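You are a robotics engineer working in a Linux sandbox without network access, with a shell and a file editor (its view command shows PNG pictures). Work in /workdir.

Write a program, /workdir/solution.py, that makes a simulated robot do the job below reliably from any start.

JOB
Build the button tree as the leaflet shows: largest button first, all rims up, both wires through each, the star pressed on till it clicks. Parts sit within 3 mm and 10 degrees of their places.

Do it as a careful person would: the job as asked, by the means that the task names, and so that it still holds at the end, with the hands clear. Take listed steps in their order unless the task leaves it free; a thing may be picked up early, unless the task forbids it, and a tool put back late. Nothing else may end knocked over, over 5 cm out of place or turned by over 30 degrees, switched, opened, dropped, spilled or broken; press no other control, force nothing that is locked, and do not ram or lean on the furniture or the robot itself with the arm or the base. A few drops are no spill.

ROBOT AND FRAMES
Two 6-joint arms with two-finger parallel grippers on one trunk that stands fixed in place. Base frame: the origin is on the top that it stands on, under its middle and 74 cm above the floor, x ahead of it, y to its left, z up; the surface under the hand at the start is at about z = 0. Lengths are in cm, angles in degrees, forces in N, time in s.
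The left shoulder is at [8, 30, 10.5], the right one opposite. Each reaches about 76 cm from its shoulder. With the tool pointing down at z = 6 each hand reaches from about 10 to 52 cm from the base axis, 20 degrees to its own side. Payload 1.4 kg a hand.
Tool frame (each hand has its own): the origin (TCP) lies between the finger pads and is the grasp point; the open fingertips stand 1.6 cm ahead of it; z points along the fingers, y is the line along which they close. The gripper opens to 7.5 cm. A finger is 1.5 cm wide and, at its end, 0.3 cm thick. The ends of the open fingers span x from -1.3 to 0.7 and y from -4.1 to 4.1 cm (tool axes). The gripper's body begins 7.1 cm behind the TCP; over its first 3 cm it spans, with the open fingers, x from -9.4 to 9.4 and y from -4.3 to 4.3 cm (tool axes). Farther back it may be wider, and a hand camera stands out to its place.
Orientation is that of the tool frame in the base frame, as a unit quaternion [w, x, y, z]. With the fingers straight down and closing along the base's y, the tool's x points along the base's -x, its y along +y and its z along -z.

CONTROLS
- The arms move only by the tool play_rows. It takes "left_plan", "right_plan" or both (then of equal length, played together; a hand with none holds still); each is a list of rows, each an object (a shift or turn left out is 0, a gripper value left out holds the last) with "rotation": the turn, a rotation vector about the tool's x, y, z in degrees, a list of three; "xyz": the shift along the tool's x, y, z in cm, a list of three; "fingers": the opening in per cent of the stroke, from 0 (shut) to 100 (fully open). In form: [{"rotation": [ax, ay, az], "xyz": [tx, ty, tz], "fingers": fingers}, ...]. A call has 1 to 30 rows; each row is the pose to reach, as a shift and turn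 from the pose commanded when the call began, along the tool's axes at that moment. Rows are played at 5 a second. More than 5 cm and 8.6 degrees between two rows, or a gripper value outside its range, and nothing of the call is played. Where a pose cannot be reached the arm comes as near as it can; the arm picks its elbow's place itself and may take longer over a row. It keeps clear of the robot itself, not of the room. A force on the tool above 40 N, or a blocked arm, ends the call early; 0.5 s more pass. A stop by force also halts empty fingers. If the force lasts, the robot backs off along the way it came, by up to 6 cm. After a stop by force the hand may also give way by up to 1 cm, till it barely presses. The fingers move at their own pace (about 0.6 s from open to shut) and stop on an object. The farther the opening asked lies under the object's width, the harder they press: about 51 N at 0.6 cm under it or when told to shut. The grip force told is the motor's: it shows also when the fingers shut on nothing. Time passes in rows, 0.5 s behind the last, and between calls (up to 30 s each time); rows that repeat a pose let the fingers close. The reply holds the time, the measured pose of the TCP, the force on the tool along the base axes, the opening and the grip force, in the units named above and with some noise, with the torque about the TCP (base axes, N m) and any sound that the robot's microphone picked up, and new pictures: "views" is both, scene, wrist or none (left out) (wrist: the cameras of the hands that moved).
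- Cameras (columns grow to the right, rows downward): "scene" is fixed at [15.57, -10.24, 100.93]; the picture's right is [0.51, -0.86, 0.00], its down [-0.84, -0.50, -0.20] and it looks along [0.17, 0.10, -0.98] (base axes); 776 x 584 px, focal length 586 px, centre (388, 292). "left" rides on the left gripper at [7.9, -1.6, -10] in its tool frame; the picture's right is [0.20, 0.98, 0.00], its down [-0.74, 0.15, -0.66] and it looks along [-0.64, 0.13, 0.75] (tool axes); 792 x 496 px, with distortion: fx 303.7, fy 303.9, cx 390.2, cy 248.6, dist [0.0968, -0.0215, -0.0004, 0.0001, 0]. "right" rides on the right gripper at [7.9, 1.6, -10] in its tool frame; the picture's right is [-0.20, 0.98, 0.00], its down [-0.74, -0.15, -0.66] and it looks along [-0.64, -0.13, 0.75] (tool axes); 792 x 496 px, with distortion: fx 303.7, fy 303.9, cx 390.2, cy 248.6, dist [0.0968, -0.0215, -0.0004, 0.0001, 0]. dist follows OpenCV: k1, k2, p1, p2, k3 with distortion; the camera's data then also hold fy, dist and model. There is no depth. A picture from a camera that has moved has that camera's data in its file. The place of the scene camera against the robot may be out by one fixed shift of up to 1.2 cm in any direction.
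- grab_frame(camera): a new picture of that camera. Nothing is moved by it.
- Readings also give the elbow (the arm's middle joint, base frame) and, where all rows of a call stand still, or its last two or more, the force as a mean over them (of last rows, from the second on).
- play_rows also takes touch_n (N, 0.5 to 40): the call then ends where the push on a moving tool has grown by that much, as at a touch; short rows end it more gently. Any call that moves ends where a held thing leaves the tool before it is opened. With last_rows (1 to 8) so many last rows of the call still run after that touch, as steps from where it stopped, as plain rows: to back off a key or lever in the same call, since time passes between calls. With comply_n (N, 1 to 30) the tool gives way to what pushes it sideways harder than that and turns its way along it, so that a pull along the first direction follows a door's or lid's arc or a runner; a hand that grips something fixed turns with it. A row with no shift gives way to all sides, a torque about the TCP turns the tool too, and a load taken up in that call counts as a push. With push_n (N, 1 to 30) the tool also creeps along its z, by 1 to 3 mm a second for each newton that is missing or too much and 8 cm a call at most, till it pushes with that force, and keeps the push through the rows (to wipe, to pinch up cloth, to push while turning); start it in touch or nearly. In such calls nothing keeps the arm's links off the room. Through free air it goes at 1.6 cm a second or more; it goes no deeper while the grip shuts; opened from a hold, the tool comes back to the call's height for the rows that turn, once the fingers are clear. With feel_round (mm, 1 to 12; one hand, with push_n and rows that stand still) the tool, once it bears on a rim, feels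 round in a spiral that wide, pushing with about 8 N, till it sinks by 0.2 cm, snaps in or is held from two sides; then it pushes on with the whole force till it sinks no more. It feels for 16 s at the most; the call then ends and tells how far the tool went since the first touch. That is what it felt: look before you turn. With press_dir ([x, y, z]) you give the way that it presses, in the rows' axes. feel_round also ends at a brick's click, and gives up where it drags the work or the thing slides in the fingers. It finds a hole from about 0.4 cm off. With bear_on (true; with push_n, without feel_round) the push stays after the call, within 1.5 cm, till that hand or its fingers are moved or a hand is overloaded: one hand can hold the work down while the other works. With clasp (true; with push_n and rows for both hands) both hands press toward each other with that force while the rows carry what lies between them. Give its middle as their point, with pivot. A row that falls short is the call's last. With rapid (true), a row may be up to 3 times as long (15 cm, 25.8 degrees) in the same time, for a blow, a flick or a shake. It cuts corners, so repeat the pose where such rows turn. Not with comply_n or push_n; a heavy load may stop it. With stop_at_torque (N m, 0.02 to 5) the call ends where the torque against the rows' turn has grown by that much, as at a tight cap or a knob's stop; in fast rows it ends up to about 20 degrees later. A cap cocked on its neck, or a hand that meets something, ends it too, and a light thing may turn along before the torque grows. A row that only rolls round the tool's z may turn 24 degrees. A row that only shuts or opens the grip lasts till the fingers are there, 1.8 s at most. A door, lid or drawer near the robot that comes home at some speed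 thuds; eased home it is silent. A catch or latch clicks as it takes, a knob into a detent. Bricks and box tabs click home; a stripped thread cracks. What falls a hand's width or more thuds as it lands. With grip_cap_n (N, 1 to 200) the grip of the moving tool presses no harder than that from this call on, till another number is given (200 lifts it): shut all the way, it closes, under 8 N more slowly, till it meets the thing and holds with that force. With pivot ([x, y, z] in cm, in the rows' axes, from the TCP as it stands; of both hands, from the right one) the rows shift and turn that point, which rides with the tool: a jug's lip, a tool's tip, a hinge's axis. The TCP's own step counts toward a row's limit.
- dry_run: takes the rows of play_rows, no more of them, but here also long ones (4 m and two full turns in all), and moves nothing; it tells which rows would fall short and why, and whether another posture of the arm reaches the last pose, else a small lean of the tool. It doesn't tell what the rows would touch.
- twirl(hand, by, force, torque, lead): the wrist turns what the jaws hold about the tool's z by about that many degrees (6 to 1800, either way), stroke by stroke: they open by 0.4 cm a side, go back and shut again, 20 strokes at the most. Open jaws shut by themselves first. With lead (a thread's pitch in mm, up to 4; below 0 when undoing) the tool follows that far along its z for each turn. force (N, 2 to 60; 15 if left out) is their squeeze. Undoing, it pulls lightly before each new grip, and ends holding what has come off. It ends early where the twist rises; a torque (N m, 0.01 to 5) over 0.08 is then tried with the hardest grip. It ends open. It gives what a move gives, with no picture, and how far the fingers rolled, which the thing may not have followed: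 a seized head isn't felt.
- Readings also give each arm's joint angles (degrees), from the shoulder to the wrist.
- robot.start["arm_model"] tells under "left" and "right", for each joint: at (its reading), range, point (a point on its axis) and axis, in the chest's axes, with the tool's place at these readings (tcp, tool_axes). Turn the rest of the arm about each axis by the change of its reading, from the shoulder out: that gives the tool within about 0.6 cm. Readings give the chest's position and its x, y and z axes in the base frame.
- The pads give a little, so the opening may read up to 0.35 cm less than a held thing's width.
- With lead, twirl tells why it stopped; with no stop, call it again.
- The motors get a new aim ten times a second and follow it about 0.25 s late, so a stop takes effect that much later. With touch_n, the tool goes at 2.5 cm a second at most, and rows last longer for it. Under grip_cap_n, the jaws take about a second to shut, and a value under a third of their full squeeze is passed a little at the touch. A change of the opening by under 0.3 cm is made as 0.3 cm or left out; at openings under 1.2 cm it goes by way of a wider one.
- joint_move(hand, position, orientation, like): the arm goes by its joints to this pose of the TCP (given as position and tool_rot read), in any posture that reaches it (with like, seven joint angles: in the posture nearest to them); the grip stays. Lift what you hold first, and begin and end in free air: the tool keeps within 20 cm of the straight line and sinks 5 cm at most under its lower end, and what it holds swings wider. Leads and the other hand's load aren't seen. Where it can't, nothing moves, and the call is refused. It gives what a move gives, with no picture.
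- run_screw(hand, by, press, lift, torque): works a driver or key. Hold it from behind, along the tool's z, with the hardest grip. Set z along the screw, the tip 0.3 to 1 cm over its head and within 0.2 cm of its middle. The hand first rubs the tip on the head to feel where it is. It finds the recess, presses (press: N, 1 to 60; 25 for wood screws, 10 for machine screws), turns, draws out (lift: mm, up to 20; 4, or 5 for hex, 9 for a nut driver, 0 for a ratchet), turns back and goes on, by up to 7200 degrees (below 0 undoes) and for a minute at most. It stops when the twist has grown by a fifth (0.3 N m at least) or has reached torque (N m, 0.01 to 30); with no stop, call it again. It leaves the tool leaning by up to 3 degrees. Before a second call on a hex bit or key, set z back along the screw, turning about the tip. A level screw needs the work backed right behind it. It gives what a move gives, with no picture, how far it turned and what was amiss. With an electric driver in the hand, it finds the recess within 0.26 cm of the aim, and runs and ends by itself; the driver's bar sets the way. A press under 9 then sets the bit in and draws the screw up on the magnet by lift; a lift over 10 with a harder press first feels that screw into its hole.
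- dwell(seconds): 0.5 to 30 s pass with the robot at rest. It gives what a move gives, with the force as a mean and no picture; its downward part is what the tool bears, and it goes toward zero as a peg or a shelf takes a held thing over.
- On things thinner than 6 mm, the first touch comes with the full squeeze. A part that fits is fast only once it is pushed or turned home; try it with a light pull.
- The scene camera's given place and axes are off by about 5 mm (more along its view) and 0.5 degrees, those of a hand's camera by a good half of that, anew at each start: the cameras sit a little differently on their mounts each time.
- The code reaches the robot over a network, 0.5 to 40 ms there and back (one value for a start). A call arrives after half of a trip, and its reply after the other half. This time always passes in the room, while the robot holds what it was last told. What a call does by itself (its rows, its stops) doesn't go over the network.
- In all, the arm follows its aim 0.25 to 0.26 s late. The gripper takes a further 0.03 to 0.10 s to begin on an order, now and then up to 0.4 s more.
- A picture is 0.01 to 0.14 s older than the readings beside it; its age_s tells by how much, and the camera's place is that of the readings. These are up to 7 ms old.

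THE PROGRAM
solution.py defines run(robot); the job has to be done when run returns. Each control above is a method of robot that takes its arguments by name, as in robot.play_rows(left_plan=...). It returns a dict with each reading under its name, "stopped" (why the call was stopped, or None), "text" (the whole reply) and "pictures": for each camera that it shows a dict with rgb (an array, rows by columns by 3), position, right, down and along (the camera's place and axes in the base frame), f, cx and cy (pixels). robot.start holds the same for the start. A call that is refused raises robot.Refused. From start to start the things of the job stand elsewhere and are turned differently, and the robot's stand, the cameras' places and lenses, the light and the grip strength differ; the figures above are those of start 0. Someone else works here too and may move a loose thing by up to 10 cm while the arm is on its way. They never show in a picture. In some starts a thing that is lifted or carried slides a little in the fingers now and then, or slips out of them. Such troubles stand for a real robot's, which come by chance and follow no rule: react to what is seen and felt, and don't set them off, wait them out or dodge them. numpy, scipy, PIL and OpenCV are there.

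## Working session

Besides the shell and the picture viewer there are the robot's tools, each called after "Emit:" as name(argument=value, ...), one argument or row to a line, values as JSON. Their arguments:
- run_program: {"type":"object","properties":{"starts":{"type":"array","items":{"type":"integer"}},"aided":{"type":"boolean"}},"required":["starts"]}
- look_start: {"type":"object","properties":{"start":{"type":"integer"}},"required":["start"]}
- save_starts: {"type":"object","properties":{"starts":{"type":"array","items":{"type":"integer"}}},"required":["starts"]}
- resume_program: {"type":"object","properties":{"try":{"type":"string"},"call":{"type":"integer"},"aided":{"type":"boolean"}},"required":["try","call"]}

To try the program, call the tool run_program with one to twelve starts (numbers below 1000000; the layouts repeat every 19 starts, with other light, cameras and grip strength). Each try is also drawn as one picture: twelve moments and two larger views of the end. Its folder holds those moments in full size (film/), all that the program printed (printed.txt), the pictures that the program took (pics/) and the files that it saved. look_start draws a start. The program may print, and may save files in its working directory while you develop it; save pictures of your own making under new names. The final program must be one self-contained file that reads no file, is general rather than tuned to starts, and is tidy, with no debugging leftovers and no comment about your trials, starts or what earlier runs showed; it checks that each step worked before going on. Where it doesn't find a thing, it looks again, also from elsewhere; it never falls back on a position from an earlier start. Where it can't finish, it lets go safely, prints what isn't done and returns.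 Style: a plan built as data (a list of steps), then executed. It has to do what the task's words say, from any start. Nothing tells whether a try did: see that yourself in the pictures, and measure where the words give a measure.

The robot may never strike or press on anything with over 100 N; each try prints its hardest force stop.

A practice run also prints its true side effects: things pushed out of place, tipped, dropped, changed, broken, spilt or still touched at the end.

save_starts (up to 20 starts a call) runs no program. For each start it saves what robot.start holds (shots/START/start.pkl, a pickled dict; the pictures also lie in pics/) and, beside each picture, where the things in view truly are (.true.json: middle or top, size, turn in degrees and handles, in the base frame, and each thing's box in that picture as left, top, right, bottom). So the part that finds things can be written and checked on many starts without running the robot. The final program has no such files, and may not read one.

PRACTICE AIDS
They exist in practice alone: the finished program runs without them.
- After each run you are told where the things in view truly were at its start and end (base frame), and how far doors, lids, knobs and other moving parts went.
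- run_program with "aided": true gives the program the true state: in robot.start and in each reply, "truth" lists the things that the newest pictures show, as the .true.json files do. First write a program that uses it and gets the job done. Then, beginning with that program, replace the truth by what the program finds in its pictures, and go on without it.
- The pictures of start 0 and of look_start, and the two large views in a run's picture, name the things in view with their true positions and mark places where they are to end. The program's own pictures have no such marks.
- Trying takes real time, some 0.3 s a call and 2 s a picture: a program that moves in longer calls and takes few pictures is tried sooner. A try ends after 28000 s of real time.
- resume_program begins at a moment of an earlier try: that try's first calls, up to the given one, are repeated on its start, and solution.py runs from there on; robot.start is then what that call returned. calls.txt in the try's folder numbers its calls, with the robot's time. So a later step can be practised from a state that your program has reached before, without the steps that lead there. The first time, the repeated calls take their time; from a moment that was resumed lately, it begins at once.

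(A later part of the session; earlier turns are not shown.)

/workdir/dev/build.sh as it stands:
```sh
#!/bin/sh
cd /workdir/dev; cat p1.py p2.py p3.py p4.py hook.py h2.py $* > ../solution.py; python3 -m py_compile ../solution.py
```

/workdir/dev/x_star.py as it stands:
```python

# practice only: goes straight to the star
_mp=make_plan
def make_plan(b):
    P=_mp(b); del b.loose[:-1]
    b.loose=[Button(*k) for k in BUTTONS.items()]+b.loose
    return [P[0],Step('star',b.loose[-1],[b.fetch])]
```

```bash
cd /workdir/dev; cat p1.py p3.py
```

```text
"""Builds the button tree: seven buttons, largest first, then the star.

Each arm first learns its joint offsets by looking at the stand.  A part is
then found in the hand's camera, taken from the table and steered onto the
wires while both hands' cameras watch it from two sides.
Lengths are in cm, angles in degrees, poses are 4 x 4 matrices.
"""
import copy
from collections import namedtuple
from contextlib import suppress
from itertools import product

import cv2
import numpy as np
from scipy.ndimage import gaussian_filter1d
from scipy.spatial import ConvexHull
from scipy.spatial.transform import Rotation

# ---------------------------------------------------------------- geometry

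X, Y, Z = np.eye(3)
RNG = np.random.default_rng(0)
inv = np.linalg.inv


def length(v):
    return np.linalg.norm(v, axis=-1)


def unit(v):
    return v / np.maximum(length(v), 1e-9)[..., None]


def wrap(angle, period=360):
    return (angle + period / 2) % period - period / 2


def bearing(v):
    return np.degrees(np.arctan2(v[..., 1], v[..., 0]))


def shift(v):
    """The pose(s) that shift by the vector(s) v."""
    v = np.asarray(v, float)
    pose = np.tile(np.eye(4), v.shape[:-1] + (1, 1))
    pose[..., :3, 3] = v
    return pose


def turn(axis, angle=1.0):
    """The pose(s) that turn by the rotation vector(s) axis * angle."""
    v = np.radians(np.asarray(angle, float)[..., None] * axis)
    pose = shift(np.zeros(v.shape))
    pose[..., :3, :3] = Rotation.from_rotvec(v.reshape(-1, 3)).as_matrix().reshape(v.shape + (3,))
    return pose


def rotvec(pose):
    flat = Rotation.from_matrix(pose[..., :3, :3].reshape(-1, 3, 3)).as_rotvec(degrees=True)
    return flat.reshape(pose.shape[:-2] + (3,))


def place(pose):
    return pose[..., :3, 3]


def apply(pose, points):
    return points @ np.swapaxes(pose[..., :3, :3], -1, -2) + place(pose)[..., None, :]


def nudge(pose, step, spin=np.zeros(3)):
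    """The pose shifted and turned about its own origin, both along the base axes."""
    return shift(place(pose) + step) @ turn(spin) @ shift(-place(pose)) @ pose


def hand(yaw, tilt):
    """Tool orientation with the fingers leaning by tilt from straight down toward yaw."""
    return turn(Z, yaw) @ turn(Y, 180 - np.asarray(tilt, float))


# -------------------------------------------------------------- kinematics

BASES = {"left": np.array([6.0, 30, 0]), "right": np.array([6.0, -30, 0])}
AXES = np.array([Z, Y, Y, Y, Z, X])
LINKS = np.array([[2, 0, 10.5], [0, 0, 26.4], [24.5, 0, 6], [7.4, 0, 0], [0, 0, 0], [16.63, 0, -4.4]])
LOW = np.array([-140, -88, -66, -88, -84, -118])
HIGH = np.array([140, 118, 85, 88, 84, 118])
STROKE = 7.5


def frames(base, q):
    """The frames of the six joints and of the tool, for joint angles q."""
    pose, chain = shift(base), []
    for k in range(6):
        pose = pose @ turn(AXES[k], q[..., k])
        chain.append(pose)
        pose = pose @ shift(LINKS[k])
    return np.stack(chain + [pose @ turn(Y, 90)], -3)


def forward(base, q):
    return frames(base, q)[..., 6, :, :]


def inverse(base, pose):
    """Joint angles for the tool pose(s); out of reach, the elbow is beyond its limit."""
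    wrist = shift(-base) @ pose @ turn(Y, -90) @ shift(-LINKS[5])
    swing = bearing(place(wrist))
    m = turn(Z, -swing) @ wrist
    pitch = np.arctan2(-m[..., 2, 0], m[..., 0, 0])
    side_bend = np.arcsin(np.clip(m[..., 1, 0], -1, 1))
    roll = np.arctan2(-m[..., 1, 2], m[..., 1, 1])
    r = m[..., 0, 3] - LINKS[0, 0] - LINKS[3, 0] * np.cos(pitch)
    z = m[..., 2, 3] - LINKS[0, 2] + LINKS[3, 0] * np.sin(pitch)
    upper, fore = length(LINKS[1:3])
    bend = np.arccos(np.clip((r * r + z * z - upper ** 2 - fore ** 2) / (2 * upper * fore), -1, 1))
    shoulder = np.arctan2(r, z) - np.arctan2(fore * np.sin(bend), upper + fore * np.cos(bend))
    elbow = bend - np.arctan2(LINKS[2, 0], LINKS[2, 2])
    rest = np.degrees([shoulder, elbow, pitch - shoulder - elbow, side_bend, roll])
    return np.stack([swing, *rest], -1)


def twists(base, q, point):
    """How a point on the hand shifts (cm) and turns (radians) per radian of each joint: 6 x 6."""
    chain = frames(base, q)[:6]
    axes = np.einsum("kij,kj->ki", chain[:, :3, :3], AXES)
    return np.c_[np.cross(axes, point - place(chain)), axes].T


# ------------------------------------------------------------------ motion

# Balls that cover an arm, as (frame, x, y, z, radius); frame 6 is the tool.
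ARM_BALLS = np.array(
    [(1, 0, y, 0, 4.3) for y in (-2.2, 2.2)] + [(1, 0, 0, z, 4.2) for z in (5, 10, 15, 20)] + [(2, 0, 0, 0, 5.5)]
    + [(2, x, 0, 6, 4.3) for x in (6, 12, 18, 24.5)] + [(3, 7.4, 0, z, 3.8) for z in (0, 4.5)]
    + [(6, -4.4, 0, -12.5, 3.5)] + [(6, x, y, -8.2, 2.2) for x in (-7.4, -4.2, -0.8) for y in (-2.4, 2.4)])
FINGER_BALLS = np.array(
    [(0.35, 0.15, 1.4, 0.22), (-0.45, 0.15, 1.4, 0.22), (0.35, 0.25, 0, 0.3), (-1.5, 0.25, 0, 0.3), (0.4, 0.5, -2, 0.5),
     (-3.1, 0.5, -2, 0.5), (0.4, 0.8, -4, 0.8), (-5, 0.8, -4, 0.8), (-2.3, 0.8, -4, 0.8)]
    + [(x, 1.1, -6.2, 1.1) for x in (0.4, -2.3, -5, -8)] + [(x, 2.6, -6.8, 1.2) for x in (0.2, -3.5, -7.5)])
# Upright cylinders, as (x, y, radius, top): the trunk, which leans back, and the feet of the arms.
TRUNK = [(0, 0, 5.3, 8), (-2, 0, 4.5, 100), (-9, 0, 5, 100), (-20, 0, 10, 100)]
FEET = [(*base[:2], 3.5, 7) for base in BASES.values()]
FOOT_BOX = np.array([4, 11, 6])  # half sizes of the box round a foot and its plate, which the robot keeps out of
JOINT_STIFFNESS = np.array([8000, 8000, 8000, 1050, 1050, 1050])  # N cm per radian


def gap(a, b):
    """The least distance between two sets of balls."""
    apart = length(a[0][..., :, None, :] - b[0][..., None, :, :])
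    return (apart - a[1][:, None] - b[1]).min((-1, -2))


def beyond(excess):
    """The distance from a shape, given how far a point lies outside it along each of its axes."""
    return length(np.maximum(excess, 0)) + np.minimum(excess.max(-1), 0)


def off_posts(points, posts):
    return [beyond(np.stack([length(points[..., :2] - [x, y]) - radius, points[..., 2] - top], -1)) for x, y, radius, top in posts]


def folded_gap(middles, radii, link):
    """The least distance between an arm's hand and its own upper links."""
    return gap(*((middles[..., group, :], radii[group]) for group in (link == 6, link <= 2)))


def read_pose(reply, side):
    pose = shift(reply[side + "_position"])
    pose[:3, :3] = Rotation.from_quat(np.roll(reply[side + "_tool_rot"], -1)).as_matrix()
    return pose


def sweep(a, b, step=3.0):
    """Joint angles along the straight way from a to b."""
    return np.linspace(a, b, int(np.abs(b - a).max() / step) + 2)


class Arm:
    """One arm.  Its true joint angles are the angles read plus offsets that have to be learnt."""

    def __init__(self, robot, side):
        self.robot, self.side, self.reply = robot, side, robot.start
        self.told_base = BASES[side]
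        self.aim = self.first = self.read
        self.set_errors(np.zeros(9))
        self.lens = Lens(robot.start["pictures"][side])
        self.told_mount = inv(read_pose(self.reply, side)) @ camera_pose(robot.start["pictures"][side])
        self.mount = self.told_mount
        self.load = self.hold = self.found = None  # the part in the fingers, its hold, and the pose it was taken from
        self.way_out = None  # where the tool has to go first when it is close to things
        self.heard = []
        outward = np.sign(BASES[side][1]) * 15
        self.rest = inverse(np.zeros(3), turn(Z, outward) @ shift([22, 0, 21]) @ hand(0, 28))

    def set_errors(self, errors):
        """Takes six joint offsets and a shift; the offsets leave the tool's place at the start as it was read."""
        self.errors, self.offsets = errors, errors[:6]
        told, true = place(forward(self.told_base, np.array([self.first, self.first + self.offsets])))
        self.base = self.told_base + told - true + errors[6:]
        self.base_shifts = np.c_[-np.radians(twists(self.told_base, self.first + self.offsets, true)[:3]), np.eye(3)]

    @property
    def read(self):
        return inverse(self.told_base, read_pose(self.reply, self.side))

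    @property
    def q(self):
        return self.read + self.offsets

    @property
    def pose(self):
        return forward(self.base, self.q)

    @property
    def width(self):
        return self.reply[self.side + "_width"]

    @property
    def force(self):
        return np.array(self.reply[self.side + "_wrist_force"])

    def slack(self, q):
        """Degrees left to the nearest joint limit."""
        return np.minimum(q - self.offsets - LOW, HIGH - q + self.offsets).min(-1)

    def balls(self, q, width=None, daring=0.0, as_read=False):
        """Middles, radii and frames of balls that cover arm and load; with daring, thinner fingers and no load."""
        side, half = self.told_mount[1, 3], np.asarray(self.width if width is None else width) / 2
        extra = [(6, 8.5, side, -10.8, 1.9), (6, 5.2, side, -11.2, 1.3), (6, 2, side / 2, -11.8, 1.3)]
        if self.load and not daring:
            extra.append((6, *self.load.at(self.hold).centre, self.load.radius))
        fingers = [(6, x, sign * y, z, r - daring) for x, y, z, r in FINGER_BALLS for sign in (-1, 1)]
        table = np.vstack([fingers, ARM_BALLS, extra])
        link, sides = table[:, 0].astype(int), np.sign(table[:, 2]) * (np.arange(len(table)) < len(fingers))
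        angles = q - self.offsets if as_read else inverse(self.told_base, forward(self.base, q))
        chain = frames(self.told_base, angles)[..., link, :, :]
        local = table[:, 1:4] + half[..., None, None] * np.outer(sides, Y)
        return np.einsum("...ij,...j->...i", chain[..., :3, :3], local) + place(chain), table[:, 4], link

    def guard_room(self, q, width):
        """How far the arm is from the robot's body as the robot itself reckons it: by the angles read."""
        middles, radii, link = self.balls(q, width, 0.01, as_read=True)
        moving = middles[..., link > 1, :]
        room = off_posts(moving, TRUNK) + [beyond(np.abs(moving - base) - FOOT_BOX) for base in BASES.values()]
        return np.minimum((np.min(room, 0) - radii[link > 1]).min(-1), folded_gap(middles, radii, link) - 0.3)

    def play(self, aims, width=None):
        """Commands a series of joint angles (as read), one a row."""
        for first in range(0, len(aims), 22):  # so that no call turns the tool by half a turn
            batch = aims[first:first + 22]
            steps = inv(forward(self.base, self.aim)) @ forward(self.base, np.array(batch))
            rows = [{"xyz": place(s).tolist(), "rotation": rotvec(s).tolist()} for s in steps]
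            if width is not None:
                rows[0]["fingers"] = float(np.clip(100 * width / STROKE, 0, 100))
            self.reply = self.robot.play_rows(**{self.side + "_plan": rows})
            self.heard.append(str(self.reply.get("heard", "")))
            if self.reply["stopped"] or "out of reach" in self.reply["text"]:
                self.aim = self.read
                raise Trouble(f"the {self.side} arm was stopped: {self.reply['stopped'] or 'out of reach'}")
            self.aim = batch[-1]

    def travel(self, way, width=None):
        """Runs through a list of true joint angles, gently at both ends."""
        corners = [self.aim] + [q - self.offsets for q in way]
        dense = np.vstack([sweep(a, b, 0.5) for a, b in zip(corners, corners[1:])])
        poses = forward(self.base, dense)
        steps = inv(poses[:-1]) @ poses[1:]
        effort = np.max([length(place(steps)) / 4, length(rotvec(steps)) / 7.5,
                         np.abs(np.diff(dense, axis=0)).max(1) / 9], 0)
        effort = np.r_[0, np.cumsum(effort + 1e-9)]
        pace = np.minimum(np.arange(1, effort[-1] + 5) / 3, 1)
        marks = np.cumsum(np.minimum(pace, pace[::-1]))
        marks *= effort[-1] / marks[-1]
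        self.play(np.array([np.interp(marks, effort, joint) for joint in dense.T]).T, width)

    def move(self, step, spin=np.zeros(3), about=None, speed=4.0, trim=(1, 1, 1), within=0.04):
        """Shifts the tool on a straight line and turns it about a point, from where it truly is."""
        start, q = self.pose, self.q
        about = place(start) if about is None else about
        count = int(max(length(step) * 5 / speed, length(spin) / 3)) + 1
        shares = np.arange(1, count + 1) / count
        way = inverse(self.base, shift(about + np.outer(shares, step)) @ turn(spin, shares) @ shift(-about) @ start)
        if self.slack(way).min() < min(0, self.slack(q)):
            raise Trouble(f"the {self.side} arm is at the end of its reach")
        self.play(self.aim + way - q)
        self.settle(inv(start) @ shift(about), about + step, trim, within)

    def settle(self, point, goal, trim, within):
        """Brings a point of the hand to its goal with the three big joints, which stick least."""
        for _ in range(4):
            at = place(self.pose @ point)
            miss = (goal - at) * trim
            if length(miss) < within:
                break
            levers = twists(self.base, self.q, at)[:3, :3]
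            change = np.linalg.solve(levers.T @ levers + 2 * np.eye(3), levers.T @ np.clip(miss, -0.6, 0.6))
            self.play([self.aim + np.r_[np.degrees(change), 0, 0, 0]])

    def move_to(self, goal, **how):
        self.move(place(goal) - place(self.pose), rotvec(goal @ inv(self.pose)), **how)

    def push(self, force, point):
        """Adds to the force with which a point of the hand presses, by aiming each joint past its place."""
        bend = np.degrees(force @ twists(self.base, self.q, point)[:3] / JOINT_STIFFNESS)
        self.play(sweep(self.aim, self.aim + bend, 1.0)[1:])

    def grip(self, width):
        self.play([self.aim], width)

    def leave(self):
        """Backs straight out of a tight place."""
        if self.way_out is not None:
            step, self.way_out = self.way_out - place(self.pose), None
            self.move(step, within=1)

    def holds(self):
        return self.load is not None and self.load.fills(self.hold, self.width)

    def look(self):
        return View(self.robot.grab_frame(camera=self.side)["pictures"][self.side], self)

    def things(self):
        return hand_things(self.pose, self.width)


class Bench:
    """The robot, what is known of the things on the table, and moves that keep clear of them."""

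    def __init__(self, robot):
        self.robot = robot
        self.arms = [Arm(robot, side) for side in BASES]
        self.depth = 38.0
        self.stand = Stand()
        self.loose = [Button(*kind) for kind in BUTTONS.items()] + [Star()]

    def other(self, arm):
        return self.arms[arm is self.arms[0]]

    def lying(self):
        """The parts that are neither on the tree nor in a hand."""
        return [part for part in self.loose if all(arm.load is not part for arm in self.arms)]

    def posts(self, without=()):
        """Upright cylinders round the things on the table; till the stand is found, it may be anywhere."""
        if self.stand.pose is None:
            return [(0, 0, 200, self.stand.height)]
        posts = [(*part.centre[:2], part.radius, part.centre[2] + min(part.centre[2], 2) + 0.4)
                 for part in self.lying() if part.pose is not None and part not in without] + [(*self.stand.centre[:2], 5, 0.8)]
        if self.stand not in without:
            posts += [(*self.stand.centre[:2], 2.9, self.stand.top), (*self.stand.centre[:2], 2, self.stand.height)]
        return posts

    def clearance(self, arm, q, width=None, others=None, without=(), daring=0.0):
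        """How far the arm, at joint angles q, is from all that it must not touch; others are the other arm's balls."""
        middles, radii, link = arm.balls(q, width, daring)
        moving = middles[..., link > 1, :]
        x, y, z = np.moveaxis(moving, -1, 0)
        # The leaflet leans back, and the boxes stand, a little behind the farthest thing of the job.
        room = [z + 1, 58 - np.abs(y), 0.9 * (self.depth + 3.5 + z / 2 - x), np.maximum(self.depth + 5.5 - x, z - 8.3)]
        room += off_posts(moving, TRUNK + FEET + self.posts(without))
        others = [self.other(arm).balls(self.other(arm).q)] if others is None else others
        return np.min([(np.min(room, 0) - radii[link > 1]).min(-1), 2 * folded_gap(middles, radii, link) + 0.5,
                       1.5 * arm.guard_room(q, width) + 0.5] + [gap((middles, radii), theirs) for theirs in others], 0)

    def passable(self, arm, corners, ends, wanted):
        """Whether a way keeps the wanted clearance, or as much of it as its two ends allow."""
        q = np.vstack([sweep(a, b) for a, b in zip(corners, corners[1:])])
        if arm.slack(q).min() < min(1.5, *arm.slack(q[[0, -1]])):
            return False
        needed = np.min([np.minimum(wanted, room - 0.3 + length(q - end) / 12) for end, room in ends], 0)
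        return (self.clearance(arm, q) >= needed).all()

    def find_way(self, arm, goal):
        """Joint angles at the corners of a free way to the goal, or None."""
        start, other = arm.q, self.other(arm)
        if gap(arm.balls(goal), other.balls(other.q)) < 1:
            return None
        ends = [(q, self.clearance(arm, q)) for q in (start, goal)]
        for wanted in (3.0, 1.8):
            for count, spread in ((0, 0), (1, 12), (1, 25), (2, 20), (2, 35)):
                line = np.linspace(start, goal, count + 2)
                ways = np.repeat(line[None], 150 if count else 1, 0)
                ways[:, 1:-1] += spread * RNG.normal(size=ways[:, 1:-1].shape)
                if count:
                    ways = ways[(self.clearance(arm, ways[:, 1:-1]) > wanted).all(1)]
                for way in ways[np.argsort(length(np.diff(ways, axis=1)).sum(1))][:40]:
                    if self.passable(arm, way, ends, wanted):
                        return list(way[1:])

    def go(self, arm, goal, width=None):
        """Moves an arm to true joint angles through free space; the other arm makes room if it has to."""
        arm.leave()
        if np.abs(arm.q - goal).max() < 2.5 and (width is None or abs(width - arm.width) < 0.3):
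            return
        if width is not None and width > arm.width + 1.9:
            arm.grip(width)
        way = self.find_way(arm, goal)
        if way is None:
            other = self.other(arm)
            other.leave()
            other.travel(self.find_way(other, other.rest) or [other.q])
            way = self.find_way(arm, goal)
        if way is None:
            raise Trouble(f"there is no free way for the {arm.side} arm")
        arm.travel(way, width)

    def viewpoints(self, arm, points, distances, heights, room, count=12000, **around):
        """Joint angles from which the hand's camera sees all the points; heights are angles above level."""
        middle = points.mean(0)
        toward = bearing(middle - arm.base) + RNG.uniform(-75, 75, count)
        height, distance = RNG.uniform(*heights, count), RNG.uniform(*distances, count)
        eye = place(shift(middle) @ turn(Z, toward) @ turn(Y, height) @ shift(-np.outer(distance, X)))
        tool = hand(toward + RNG.uniform(-35, 35, count), RNG.uniform(45, 85, count) - height)
        tool = tool @ turn(Z, RNG.uniform(-25, 25, count))
        tool = shift(eye - place(tool @ arm.mount)) @ tool
        q, local = inverse(arm.base, tool), apply(inv(tool), points)
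        good = (arm.slack(q) > 6) & arm.lens.shows(arm.lens.pixels(apply(inv(arm.mount), local)), 30).all(1)
        q, local = q[good], local[good]
        q = q[in_sight(place(arm.mount), local, hand_things(np.eye(4), STROKE), 0.4).all(1)]
        return q[self.clearance(arm, q, STROKE, **around) > room]

    def park(self, arm):
        self.go(arm, arm.rest)
```

```bash
cd /workdir/dev; cat p2.py
```

```text
# ------------------------------------------------------------------ shapes

# Colours are (hue, strength) in the plane of log colour ratios.
RED, WOOD, BRASS, GOLD, DARK = (27, 0.55), (62, 0.45), (77, 0.55), (78, 0.75), (0, 0)
BUTTONS = {5.8: (154, 0.40), 5.3: (140, 0.45), 4.8: (197, 0.55), 4.3: (27, 0.80),
           3.8: (156, 0.47), 3.2: (75, 0.14), 2.6: (132, 0.43)}
HOLE_OFFSET, REEL_TOP, WIRE_TOP = 0.6, 6.2, 12.9
TIP = 1.6  # from the grasp point to the fingertips


class Trouble(Exception):
    """A step did not work."""


class Solid:
    """A convex piece of a thing.  Its outline is looked for only if it has a colour; slop is its play."""

    def __init__(self, corners, colour=None, slop=0.0):
        self.corners, self.colour, self.slop = np.array(corners, float), colour, slop
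        self.planes = np.unique(ConvexHull(self.corners).equations.round(5), axis=0)

    def hides(self, eye, points, margin):
        """Which of the points lie behind or inside the solid, grown by margin."""
        near = self.planes[:, :3] @ eye + self.planes[:, 3] - margin
        far = points @ self.planes[:, :3].T + self.planes[:, 3] - margin
        crossing = near / np.where(near == far, 1e-9, near - far)
        enter = np.where(near >= far, crossing, 0).max(-1, initial=0)
        return enter < np.where(near < far, crossing, 1).min(-1, initial=1)


def ring(radius, height, x=0.0, count=40):
    angles = np.linspace(0, 2 * np.pi, count, endpoint=False)
    return np.c_[x + radius * np.cos(angles), radius * np.sin(angles), np.full(count, height)]


def lathed(profile, colour=None, x=0.0, sides=40):
    """A solid of revolution about an upright axis, from (radius, height) pairs."""
    return Solid(np.vstack([ring(r, z, x, sides) for r, z in profile]), colour)


def slab(*sections, colour=None):
    """A solid through rectangles, each given as (xs, ys, z)."""
    return Solid([(x, y, z) for xs, ys, z in sections for x in xs for y in ys], colour)


class Thing:
    """Solids that move together.  The origin is the middle of the underside; holes and wires lie along x."""

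    rests, rest_doubt = np.eye(4)[None], np.zeros(6)  # the poses in which it lies on the table
    odd_rests = np.empty((0, 4, 4))  # and those in which it may only land after a fall
    middle = 0.0

    def __init__(self, name, solids, pose=None):
        self.name, self.solids, self.pose = name, solids, pose
        self.distance = np.inf  # from the camera that last placed it
        self.lift, self.level = 0.0, True  # how far over the table it was spotted, and whether it lies on it
        self.lost_at, self.fallen = None, False
        self.reliefs = [0.0, 0.035]  # how much of a rim shows on the upper face, and is expected to on the lower

    def fall(self):
        """Notes that the thing may now lie any way up, and on other things."""
        self.fallen, self.reliefs = True, [0.0, 0.06]

    def lost(self, how="is not where it was"):
        """Forgets where the thing is, and returns the trouble that this may mean."""
        if self.pose is not None:
            self.lost_at, self.pose = self.centre, None
        return Trouble(f"the {self.name} {how}")

    def at(self, pose):
        twin = copy.copy(self)
        twin.pose = pose
        return twin

    def fills(self, hold, width):
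        """Whether fingers that are so far apart can be holding it in that way."""
        return abs(width + 0.17 - self.span(hold)) < 0.3

    def on_table(self):
        """Its pose as spotted, set down on the table."""
        return shift(-Z * self.lift) @ self.pose

    def looks_like(self, other):
        return abs(self.solids[0].colour[0] - other.solids[0].colour[0]) < 30

    @property
    def centre(self):
        return place(self.pose @ shift(Z * self.middle))

    @property
    def upright(self):
        return self.pose[2, 2] > 0.7


def grid(*values):
    return (axis.ravel().astype(float) for axis in np.meshgrid(*values))


class Button(Thing):
    """A hold is a part's pose in the axes of the tool that holds it."""

    height, middle, floor = 0.8, 0.4, 0.64
    held_doubt = np.array([0.3, 0.3, 0.3, 5, 5, 0])
    over = shift(Z * height) @ turn(X, 180)

    def __init__(self, across, colour):
        r = across / 2
        super().__init__(f"{across} cm button", [lathed([(r - 0.04, 0), (r, 0.07), (r, 0.67), (r - 0.07, 0.78)], colour)])
        self.radius, self.area = r, np.pi * r * (r + 0.4)

    def on_table(self):
        return shift(self.centre * [1, 1, 0]) @ turn(Z, bearing(self.pose[:3, 0]))

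    def span(self, hold):
        return np.full(hold.shape[:-2], 2 * self.radius)

    def passable(self, hold):
        """Whether the hold leaves the top free for the other hand."""
        return ~from_above(hold)

    def top_holds(self):
        """Holds by the rim with the fingertips just short of the underside, and their costs."""
        yaw, tilt = grid(range(0, 360, 10), [-30, -22, -10, 0, 10, 15, 20, 25, 30, 35, 40, 45])
        height = 0.08 + 0.45 * np.abs(np.sin(np.radians(tilt))) + 0.3 * np.cos(np.radians(tilt))
        return inv(shift(np.outer(height, Z)) @ hand(yaw, tilt) @ shift([-0.12, 0, 0.3 - TIP])), ((tilt - 22) / 20) ** 2

    def grasps(self):
        """Tool poses that take it from where it lies, the holds that they give, and their costs."""
        holds, costs = self.top_holds()
        holds = holds if self.upright else holds @ self.over
        return self.pose @ inv(holds), holds, costs


class Star(Thing):
    height, middle, radius, area = 4.4, 1.9, 2.5, 11.0
    rests = np.vstack([turn(Z, range(0, 360, 45)) @ shift([0, 1.7, 1.45]) @ turn(X, 103), turn(Z, range(0, 180, 45))])
    odd_rests = np.vstack([turn(Z, range(0, 360, 45)) @ shift([-1.7, 0, 1.2]) @ turn(Y, 79),
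                           turn(Z, range(0, 360, 45)) @ shift([-0.7, 0, 3.57]) @ turn(Y, 144)])
    rest_doubt = np.array([0, 0, 0.05, 8, 8, 30])
    held_doubt = np.array([0.3, 0.3, 0.3, 6, 6, 6])

    def __init__(self):
        point = np.array([(x, y, z) for x, z in [(0, 0), (0.54, 0.74), (0, 1.87), (-0.54, 0.74)] for y in (-0.35, 0.35)])
        points = [Solid(apply(shift(Z * 2.55) @ turn(Y, 72 * k), point), GOLD) for k in range(5)]
        super().__init__("star", [lathed([(1.2, 0), (1.2, 1.3)], GOLD)] + points)

    def span(self, hold):
        """The width between the fingers: across the points, the faces or the foot, or from end to end."""
        closing = np.abs(hold[..., 1, :3]).argmax(-1)
        across = np.where(apply(inv(hold), Z[None])[..., 0, 2] > 1.6, 3.2, 2.4)
        return np.where(from_above(hold), np.choose(closing, [3.56, 0.7, 0]), np.where(closing == 2, self.height, across))

    def passable(self, hold):
        return self.span(hold) == 2.4

    def fills(self, hold, width):
        return super().fills(hold, width) if from_above(hold) or self.passable(hold) else width > 1.5

    def top_holds(self):
        """Holds by its two faces or, less firmly, by its side points, and their costs."""
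        yaw, tilt = grid([0, 90, 180, 270], range(0, 46, 5))
        points = yaw % 180 > 0
        tools = shift(np.outer(np.where(points, 3.13, 1.95), Z)) @ hand(yaw, tilt) @ shift(np.outer(0.7 * points - TIP, Z))
        return inv(tools), ((tilt - 18) / 20) ** 2 + 6 * points

    def grasps(self):
        """On its side it is taken by the foot or, just to move it, from end to end or across its head."""
        if self.upright:
            holds, costs = self.top_holds()
            return self.pose @ inv(holds), holds, costs
        # Each way: the place along the star, the fingers' turn, how far they may be askew and line it up, a cost.
        ways = np.array([(0.7, 0, askew, (askew / 14) ** 2) for askew in (-24, -12, 0, 12, 24)]
                        + [(2.2, 90, 0, 4)] + [(along, sign * yaw, 0, 7) for along, yaw in ((2.55, 18), (2.9, 30), (2.2, 60)) for sign in (-1, 1)])
        way, side, tilt = grid(range(len(ways)), [0, 180], range(-32, 41, 6))
        along, yaw, askew, costs = ways[way.astype(int)].T
        middles = apply(self.pose, np.outer(along, Z)) - np.outer(0.1 * (along > 1), Z)
        tools, lined_up = (shift(middles) @ hand(bearing(self.pose[:3, 2]) + side + yaw + off, tilt)
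                           @ shift([0.1, 0, 0.65 - TIP]) for off in (askew, 0))
        awkward = (along < 1) & np.where(side, tilt > 15, tilt < 0)
        return tools, inv(lined_up) @ self.pose, np.where(awkward, np.inf, costs + ((tilt - 12) / 25) ** 2)


def from_above(hold):
    """Whether the hand comes from above when the part is upright."""
    return hold[..., 2, 2] < -0.6


class Stand(Thing):
    radius, area = 5.0, 85.0
    rest_doubt = np.array([0, 0, 0, 0, 0, 2])

    def __init__(self):
        wire = [(0.15, REEL_TOP), (0.15, WIRE_TOP - 0.25), (0.03, WIRE_TOP)]
        super().__init__("stand", [lathed([(5, 0), (5, 1.06), (4.92, 1.18), (2, 1.5)], RED),
                                   lathed([(2.1, REEL_TOP - 0.5), (2.1, REEL_TOP)], WOOD),
                                   lathed([(1.7, 1.5), (1.7, REEL_TOP - 0.5)], sides=16)]
                         + [lathed(wire, BRASS, x, 12) for x in (-HOLE_OFFSET, HOLE_OFFSET)])
        self.top, self.height = REEL_TOP, WIRE_TOP  # where the next part will sit, and the highest point

    def stack(self, part):
        self.solids = self.solids + [Solid(solid.corners + Z * self.top, solid.colour, 0.05) for solid in part.solids]
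        self.top += part.height
        self.height = max(self.height, self.top)


def finger(sign, y=0.0):
    """A finger in the tool's axes, with its pad in the plane at y."""
    end = ((-0.58, 0.58), (y, y + 0.29 * sign), TIP)
    waist = ((-2.86, 0.73), (y, y + 0.7 * sign), -1.3)
    root = ((-8.2, 1.4), (y, y + 2.3 * sign), -6.2)
    return [slab(end, waist, colour=DARK), slab(waist, root)]


HOLE = lathed([(0.2, 0), (0.2, 0.1)], sides=8)
FINGERS = {sign: finger(sign) for sign in (-1, 1)}
PALM = [slab(((-9.4, 1.2), (-4.3, 4.3), -6.2), ((-9.4, 1.2), (-4.3, 4.3), -10)),
        lathed([(3.2, -10), (3.2, -19)], x=-4.4, sides=8)]


def hand_things(pose, width):
    """The palm and the two fingers of a hand."""
    fingers = [Thing("finger", FINGERS[sign], pose @ shift(Y * sign * width / 2)) for sign in (-1, 1)]
    return [Thing("palm", PALM, pose)] + fingers


def in_sight(eye, points, things, margin=0.1, own=None):
    """Which of the points none of the things hides from the eye."""
    free = np.ones(points.shape[:-1], bool)
    for thing in things:
        back = inv(thing.pose)
        local_eye, local = apply(back, eye[None])[0], apply(back, points)
        for solid in thing.solids:
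            if solid is not own:
                free &= ~solid.hides(local_eye, local, margin)
    return free


# ---------------------------------------------------------------- pictures

class Lens:
    def __init__(self, picture):
        self.focus = np.array([picture["f"], picture.get("fy", picture["f"])])
        self.centre = np.array([picture["cx"], picture["cy"]])
        self.warp = np.array(picture.get("dist", np.zeros(5)), float)
        self.size = np.array(picture["rgb"].shape[1::-1])

    def pixels(self, local):
        """Where points given in the camera's axes show in the picture."""
        flat = local[..., :2] / np.maximum(local[..., 2:], 1e-3)
        k1, k2, p1, p2, k3 = self.warp
        r = np.minimum((flat ** 2).sum(-1, keepdims=True), 3.5)
        skew = np.array([p2, p1])
        gain = 1 + r * (k1 + r * (k2 + r * k3)) + 2 * (flat @ skew)[..., None]
        return (flat * gain + r * skew) * self.focus + self.centre

    def rays(self, pixels):
        flat = cv2.undistortPoints(((pixels - self.centre) / self.focus).reshape(-1, 1, 2), np.eye(3), self.warp)
        return np.c_[flat[:, 0], np.ones(len(flat))]

    def shows(self, pixels, border):
        return ((pixels > border) & (pixels < self.size - 1 - border)).all(-1)


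def camera_pose(picture):
    pose = shift(picture["position"])
    pose[:3, :3] = Rotation.from_matrix(np.array([picture[k] for k in ("right", "down", "along")]).T).as_matrix()
    return pose


class View:
    """A hand camera's picture with its grey balanced.  Its pose follows the arm's offsets and its own play."""

    def __init__(self, picture, arm):
        rgb = picture["rgb"].astype(np.float32) + 1
        light = rgb.mean(2)
        bright = light >= np.median(light)
        self.image = rgb / np.median(rgb[bright] / light[bright, None], 0)
        self.arm, self.lens, self.width = arm, arm.lens, arm.width
        self.read = inverse(arm.told_base, camera_pose(picture) @ inv(arm.told_mount))
        self.play = np.zeros(6)
        self.matches, self.holes = {}, {}
        self.lenience = 0.2  # what an edge counts where the thing's colour does not show at it

    @property
    def q(self):
        return self.read + self.arm.offsets + self.play

    @property
    def tool(self):
        return forward(self.arm.base, self.q)

    @property
    def pose(self):
        return self.tool @ self.arm.mount

    def own_hand(self):
        return [] if self.width is None else hand_things(self.tool, self.width)

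    def pixels(self, points):
        return self.lens.pixels(apply(inv(self.pose), points))

    def sample(self, pixels):
        flat = pixels.reshape(len(pixels), -1, 2).astype(np.float32)
        colours = cv2.remap(self.image, flat, None, cv2.INTER_LINEAR, borderMode=cv2.BORDER_REPLICATE)
        return colours.reshape(pixels.shape[:-1] + (3,))

    def patches(self, colour, height):
        """The outlines of the patches of a colour, taken to lie level at that height."""
        mask = likeness(cv2.GaussianBlur(self.image, (0, 0), 1), colour) > min(0.6, 0.3 + 0.04 / colour[1])
        mask = cv2.morphologyEx(mask.astype(np.uint8), cv2.MORPH_OPEN, np.ones((3, 3)))
        pose, found = self.pose, []
        for contour in cv2.findContours(mask, cv2.RETR_EXTERNAL, cv2.CHAIN_APPROX_SIMPLE)[0]:
            rays = self.lens.rays(cv2.convexHull(contour)[:, 0]) @ pose[:3, :3].T
            if cv2.contourArea(contour) > 60 and unit(rays)[:, 2].max() < -0.25:
                found.append(np.float32(pose[:2, 3] + rays[:, :2] * (height - pose[2, 3]) / rays[:, 2:]))
        return found


def likeness(rgb, colour):
    """About 1 where a pixel has the colour and 0 where it is grey or of another hue."""
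    if colour is DARK:
        return -np.log(rgb.mean(-1) + 10)
    red, green, blue = np.moveaxis(np.log(rgb + 10), -1, 0)
    a, b = (red - green) / 2 ** 0.5, (red + green - 2 * blue) / 6 ** 0.5
    cos, sin = np.cos(np.radians(colour[0])), np.sin(np.radians(colour[0]))
    along, aside = a * cos + b * sin, b * cos - a * sin
    return np.clip(along / colour[1], 0, 1) * np.exp(-(aside / (0.05 + 0.3 * np.abs(along))) ** 2)


# ------------------------------------------------- fitting shapes to pictures

GAMMA = 2.2  # a lens blurs in linear light, so edges are located there
ARM_DOUBT = np.array([0.8, 0.6, 1.2, 3, 2, 2, 0.25, 0.25, 0.3])  # joint offsets, then a shift of the base


def outline(lens, eye, thing, solid, around):
    """Visible points of a solid's outline (in the thing's axes), their pixels and outward normals."""
    to_camera = inv(eye) @ thing.pose
    local = apply(to_camera, solid.corners)
    flat = local[:, :2] / np.maximum(local[:, 2:], 1)
    order = cv2.convexHull(flat.astype(np.float32), returnPoints=False)[:, 0]
    order = np.r_[order, order[0]]
    arc = np.r_[0, np.cumsum(length(np.diff(flat[order], axis=0)))] * lens.focus[0]
    marks = np.linspace(1, arc[-1] - 1, min(int(arc[-1] / 2.5) + 3, 160)) + np.array([[0], [-0.5], [0.5]])
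    points = np.stack([np.interp(marks, arc, c) for c in solid.corners[order].T], -1)
    pixels, before, after = lens.pixels(apply(to_camera, points))
    normals = unit(after - before)[:, ::-1] * [1, -1]
    good = lens.shows(pixels, 5)
    world, eye = apply(thing.pose, points[0, good]), place(eye)
    alike = Thing("backdrop", [other for other in thing.solids if other.colour == solid.colour], thing.pose)
    good[good] = (in_sight(eye, world, [other for other in around if other is not thing])
                  & in_sight(eye, world, [thing], -0.01, solid) & in_sight(eye, 2 * world - eye, [alike], -0.01, solid))
    return points[0, good], pixels[good], normals[good]


def edges(view, thing, around, reach):
    """For each solid in sight: outline points, where their edges show within reach pixels, normals, clearness."""
    eye, steps, profiles = view.pose, np.arange(-reach - 3, reach + 3.1, 0.5), {}
    shifts = np.stack(np.meshgrid(*[np.arange(-reach, reach + 0.1, max(0.5, reach / 12))] * 2), -1).reshape(-1, 2)
    shifts = shifts[length(shifts) <= reach]
    votes = np.zeros(len(shifts))
    for solid in thing.solids:
        points, pixels, normals = outline(view.lens, eye, thing, solid, around) if solid.colour else ([],) * 3
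        if not len(points):
            continue
        lines = pixels[:, None] + steps[:, None] * normals[:, None]
        along = normals[:, None, ::-1] * [1, -1]
        colours = np.mean([view.sample(lines + k * along) for k in (-1, 0, 1)], 0)
        slope = length(gaussian_filter1d(colours ** GAMMA, 1.2, 1, order=1))
        slope /= GAMMA * (colours.mean((1, 2))[:, None] + 20) ** (GAMMA - 0.5)
        like = likeness(colours, solid.colour)
        fade = 4 * np.clip(np.roll(like, 3, 1) - np.roll(like, -4, 1), 0, 0.5) + view.lenience
        peak = (slope >= np.roll(slope, 1, 1)) & (slope > np.roll(slope, -1, 1)) & (np.abs(steps) <= reach)
        clear = peak * np.minimum(fade, 1) * np.minimum(slope / 0.25, 1)
        at_shifts = np.rint(2 * (normals @ shifts.T - steps[0])).astype(int)
        votes += np.take_along_axis(gaussian_filter1d(clear, 1 + reach / 5, 1), at_shifts, 1).sum(0)
        profiles[solid] = points, pixels, normals, slope, peak * slope ** 0.5 * fade, clear
    agreed, found = shifts[(votes * (1 - 0.2 * (length(shifts) / reach) ** 2)).argmax()], {}
    for solid, (points, pixels, normals, slope, merit, clear) in profiles.items():
        near = np.exp(-((steps - (normals @ agreed)[:, None]) / (0.7 * reach)) ** 2)
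        rows, best = np.arange(len(points)), (merit * near).argmax(1).clip(1, len(steps) - 2)
        a, b, c = (slope[rows, best + k] for k in (-1, 0, 1))
        miss = steps[best] + 0.25 * np.clip((a - c) / np.minimum(a - 2 * b + c, -1e-9), -1, 1)
        found[solid] = points, pixels + miss[:, None] * normals, normals, clear[rows, best]
    return found


def evidence(lens, eye, thing, matches, scale):
    """Normal equations (6 x 7) for a thing's shift and turn in one view, and how many of its points agree."""
    equations, count, agree = np.zeros((7, 7)), 0, 0
    for solid, (points, pixels, normals, clear) in matches.items():
        world = apply(thing.pose, points)
        probes = lens.pixels(apply(inv(eye), world + 0.01 * np.eye(4, 3, -1)[:, None]))
        miss, *beside = ((probes - pixels) * normals).sum(-1)
        push = (np.array(beside) - miss).T / 0.01
        rows = np.c_[push, np.cross(world - place(thing.pose), push), miss, normals, np.ones(len(miss))]
        full = rows.T @ (rows * (clear / (scale ** 2 + miss ** 2))[:, None])
        # The whole outline may be shifted and grown a little without telling anything about the pose.
        slop = 0.15 + solid.slop * length(push).mean()
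        shared = full[7:, 7:] + np.diag(1 / np.array([slop, slop, 0.3]) ** 2)
        equations += full[:7, :7] - full[:7, 7:] @ np.linalg.solve(shared, full[7:, :7])
        count, agree = count + len(miss), agree + (clear * (np.abs(miss) < 0.5 + 0.03 * length(push))).sum()
    return equations[:6], count, agree


def fit(views, doubts, around=(), reaches=(6, 4, 3, 2), play=0.0, learn=False, afresh=True):
    """Moves things till their outlines lie on the edges in the views (those found earlier, unless afresh).

    doubts maps each thing to how far it may be off: x, y, z and the turns about them.  play is the
    degrees by which the joints may be off in one view; with learn, the arms' own errors are fitted too.
    Returns, for each view and thing, how many outline points are in sight and how many of them agree.
    """
    arms = list({view.arm: 0 for view in views})
    spreads = {**doubts, **{view: [play] * 6 for view in views}, **{arm: learn * ARM_DOUBT for arm in arms}}
    ends = np.cumsum([len(spread) for spread in spreads.values()])
    slot = {key: np.arange(end - len(spreads[key]), end) for key, end in zip(spreads, ends)}
    stiffness = 1 / np.maximum(np.concatenate(list(spreads.values())), 1e-5) ** 2
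    moved = np.zeros(len(stiffness))
    per_degree = np.diag(np.r_[1, 1, 1, np.radians([1, 1, 1])])
    tally = np.zeros((len(views), len(doubts), 2))
    for reach in reaches:
        for view in views if afresh else ():
            hiding = [*doubts, *around, *view.own_hand()]
            view.matches.update({thing: edges(view, thing, hiding, reach) | view.holes.get(thing, {}) for thing in doubts})
        for scale in (reach / 2, reach / 3.5):
            normal, pull = np.diag(stiffness), stiffness * moved
            for i, view in enumerate(views):
                eye = view.pose
                for j, thing in enumerate(doubts):
                    if view.matches.get(thing):
                        equations, *tally[i, j] = evidence(view.lens, eye, thing, view.matches[thing], scale)
                        joints = np.radians(twists(view.arm.base, view.q, place(thing.pose)))
                        lever = np.c_[per_degree, -joints, -joints @ np.eye(6, 9) - np.eye(6, 3) @ view.arm.base_shifts]
                        columns = np.r_[slot[thing], slot[view], slot[view.arm]]
                        normal[np.ix_(columns, columns)] += lever.T @ equations[:, :6] @ lever
                        pull[columns] += lever.T @ equations[:, 6]
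            step = -np.linalg.solve(normal, pull)
            moved += step
            for thing in doubts:
                thing.pose = nudge(thing.pose, *step[slot[thing]].reshape(2, 3))
            for view in views:
                view.play = view.play + step[slot[view]]
            for arm in arms:
                arm.set_errors(arm.errors + step[slot[arm]])
    return tally


def share(tally):
    """The share of the outline points that agree; too few points count against it."""
    return tally[..., 1] / (tally[..., 0] + 8)


def face_wires(views, stand):
    """Turns the stand till its wires lie where they show."""
    angles = np.arange(-90, 90, 1.0)
    wires = [(x, 0, z) for x in (-HOLE_OFFSET, HOLE_OFFSET) for z in np.linspace(stand.top + 0.5, WIRE_TOP - 0.3, 12)]
    world = apply(stand.pose @ turn(Z, angles), np.array(wires))
    total = np.zeros(len(angles))
    for view in views:
        pixels = view.pixels(world)
        usable = view.lens.shows(pixels, 2) & in_sight(place(view.pose), world, view.own_hand())
        total += (likeness(view.sample(pixels), BRASS) * usable.all(0)).mean(1)
    stand.pose = stand.pose @ turn(Z, angles[gaussian_filter1d(total, 2, mode="wrap").argmax()])


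def face_holes(view, part, within=90):
    """Turns a button till its holes lie on two dark spots, and notes in the view where these show."""
    cell, floor = 0.02, part.floor if part.pose[:3, 2] @ (place(view.pose) - part.centre) > 0 else 0
    ticks = np.arange(-60, 61) * cell
    face = np.stack(np.meshgrid(ticks, ticks, [floor]), -1)[:, :, 0]
    dark = likeness(view.sample(view.pixels(apply(part.pose, face))), DARK).astype(np.float32)
    spots = np.maximum(cv2.GaussianBlur(dark, (0, 0), 0.1 / cell) - cv2.GaussianBlur(dark, (0, 0), 0.22 / cell), 0)
    spins = turn(Z, np.arange(-within, within, 0.5))
    pairs = np.array([cv2.getRectSubPix(spots, (35, 35), 60 + hole) * cv2.getRectSubPix(spots, (35, 35), 60 - hole)
                      for hole in spins[:, :2, 0] * HOLE_OFFSET / cell])
    best, row, column = np.unravel_index(pairs.argmax(), pairs.shape)
    part.dbg = np.array([column - 17, row - 17]) * cell, rotvec(spins[best])[2], pairs.max() ** 0.5
    if pairs.max() > 0.1 ** 2:
        holes = np.repeat([[-HOLE_OFFSET, 0, floor], [HOLE_OFFSET, 0, floor]], 8, 0)
        pixels = view.pixels(apply(part.pose @ shift([(column - 17) * cell, (row - 17) * cell, 0]) @ spins[best], holes))
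        view.holes[part] = {HOLE: (holes, pixels, np.tile(ring(1, 0, count=8)[:, :2], (2, 1)), np.ones(16))}
        part.pose = part.pose @ spins[best]


def rim_relief(view, part):
    """How strongly the inner wall of a rim shows on the far side of the face that is taken for a button's top."""
    far = bearing(-apply(inv(part.pose), place(view.pose)[None])[0])
    radii = np.arange(0, part.radius - 0.25, 0.025)
    face = apply(part.pose @ turn(Z, far + np.arange(-80, 80, 2.0)), np.outer(radii, X) + Z * 0.76)
    shade = likeness(view.sample(view.pixels(face)), DARK).reshape(10, -1, len(radii)).mean(1)
    ridges = gaussian_filter1d(shade, 1.5, mode="nearest") - gaussian_filter1d(shade, 7, mode="nearest")
    return np.median(np.ptp(ridges[:, radii > 0.8 * part.radius - 0.3], axis=1))


def candidates(view, thing):
    """Where the thing was last, and where the colours tell that it may lie; a fallen one may touch one of its colour."""
    last = thing.lost_at if thing.pose is None else thing.centre
    if last is not None and view.lens.shows(view.pixels(last[None]), 0).all():
        yield last[:2]
    for outer in view.patches(thing.solids[0].colour, 0.7):
        m = cv2.moments(outer)
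        if 0.5 < m["m00"] / thing.area < 1.7 + thing.fallen:
            yield m["m10"] / m["m00"], m["m01"] / m["m00"]
        if thing.fallen and isinstance(thing, Button) and 1.2 < m["m00"] / thing.area and m["m00"] < 200:
            ticks = (np.arange(low, high, 0.7 * thing.radius) for low, high in zip(outer.min(0), outer.max(0)))
            yield from (xy for xy in zip(*grid(*ticks)) if cv2.pointPolygonTest(outer, xy, True) > thing.radius / 2)


def spot(view, thing, doubt=0.3, farthest=58):
    """The thing where it lies on the table in a view, or None; doubt is how far off the table may be (cm)."""
    best, found = 0.6, None
    doubts = thing.rest_doubt + [3, 3, doubt, 2 * doubt, 2 * doubt, 0] + thing.fallen * np.array([0, 0, 0.4, 10, 10, 0])
    middles = [np.array([x, y, 0]) for x, y in candidates(view, thing) if -8 < x < farthest and abs(y) < 56]
    for rest, middle in product(np.vstack([thing.rests, *[thing.odd_rests] * thing.fallen]), middles):
        twin = thing.at(shift(middle) @ rest)
        twin.distance = length(place(view.pose) - middle)
        if share(fit([view], {twin: doubts}, (), (4 + 80 * thing.radius / twin.distance, 6, 3))) < 0.25:
            continue
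        score = share(fit([view], {twin: doubts / 2}, (), (3, 2)))[0, 0]
        lean, twin.lift = length(twin.pose[2, :3] - rest[2, :3]), (twin.centre - thing.at(rest).centre)[2]
        twin.level = abs(twin.pose[2, 2] - rest[2, 2]) < 0.1 and lean < 0.1 + 0.3 * isinstance(thing, Star)
        twin.level &= abs(twin.lift) < 2.5 * doubt
        if score > best and (twin.level or thing.fallen and -0.4 < twin.lift < 2):
            best, found = score, twin
        if best > 0.85:
            break
    return found


def learn_mount(arm, views):
    """Shifts the camera on its mount till the open fingers show where they are."""
    blend = copy.copy(views[0])
    blend.image = np.percentile([view.image for view in views], 80, 0).astype(np.float32)
    blend.width, blend.matches = None, {}
    fingers = Thing("fingers", finger(-1, -STROKE / 2) + finger(1, STROKE / 2), blend.tool)
    if share(fit([blend], {fingers: [0.4] * 3 + [0] * 3}, reaches=(16, 12, 8, 5, 3, 2))) > 0.6:
        arm.mount = inv(fingers.pose) @ blend.pose


def learn_offsets(views, stand, buttons):
    """Finds the joint offsets with which all views agree on where the stand and the buttons are."""
    def adjust(things):
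        for view in views:
            view.play = np.zeros(6)
            view.arm.set_errors(np.zeros(9))
        doubts = {thing: [5, 5, 0, 0, 0, 0] for thing in things}
        return fit(views, doubts, reaches=(60, 30, 15, 8, 4, 2, 2), play=0.15, learn=True, afresh=False)

    alone = []
    for view in views:
        twin = spot(view, stand, 2.0)
        if twin:
            twin.pose = shift(place(twin.pose) * [1, 1, 0]) @ turn(Z, bearing(twin.pose[:3, 0]))
            alone.append(twin)
    adjust(alone)
    shared = []
    for thing in [stand, *buttons]:
        seen = {view: twin for view in views if (twin := spot(view, thing, 0.4))}
        if len(seen) > 1:
            places = np.array([place(twin.pose) * [1, 1, 0] for twin in seen.values()])
            shared.append(thing.at(shift(places[(length(places[:, None] - places) < 3).sum(1).argmax()])))
            for view, twin in seen.items():
                spin = turn(Z, bearing(twin.pose[:3, 0]))
                view.matches[shared[-1]] = {solid: (apply(spin, points), *rest)
                                            for solid, (points, *rest) in view.matches[twin].items()}
    return shared, adjust(shared)
```

```bash
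cd /workdir/dev; ./build.sh x_star.py; ls ../runs | tail -3
```

```text
019_start9
020_start0
020_start1
```

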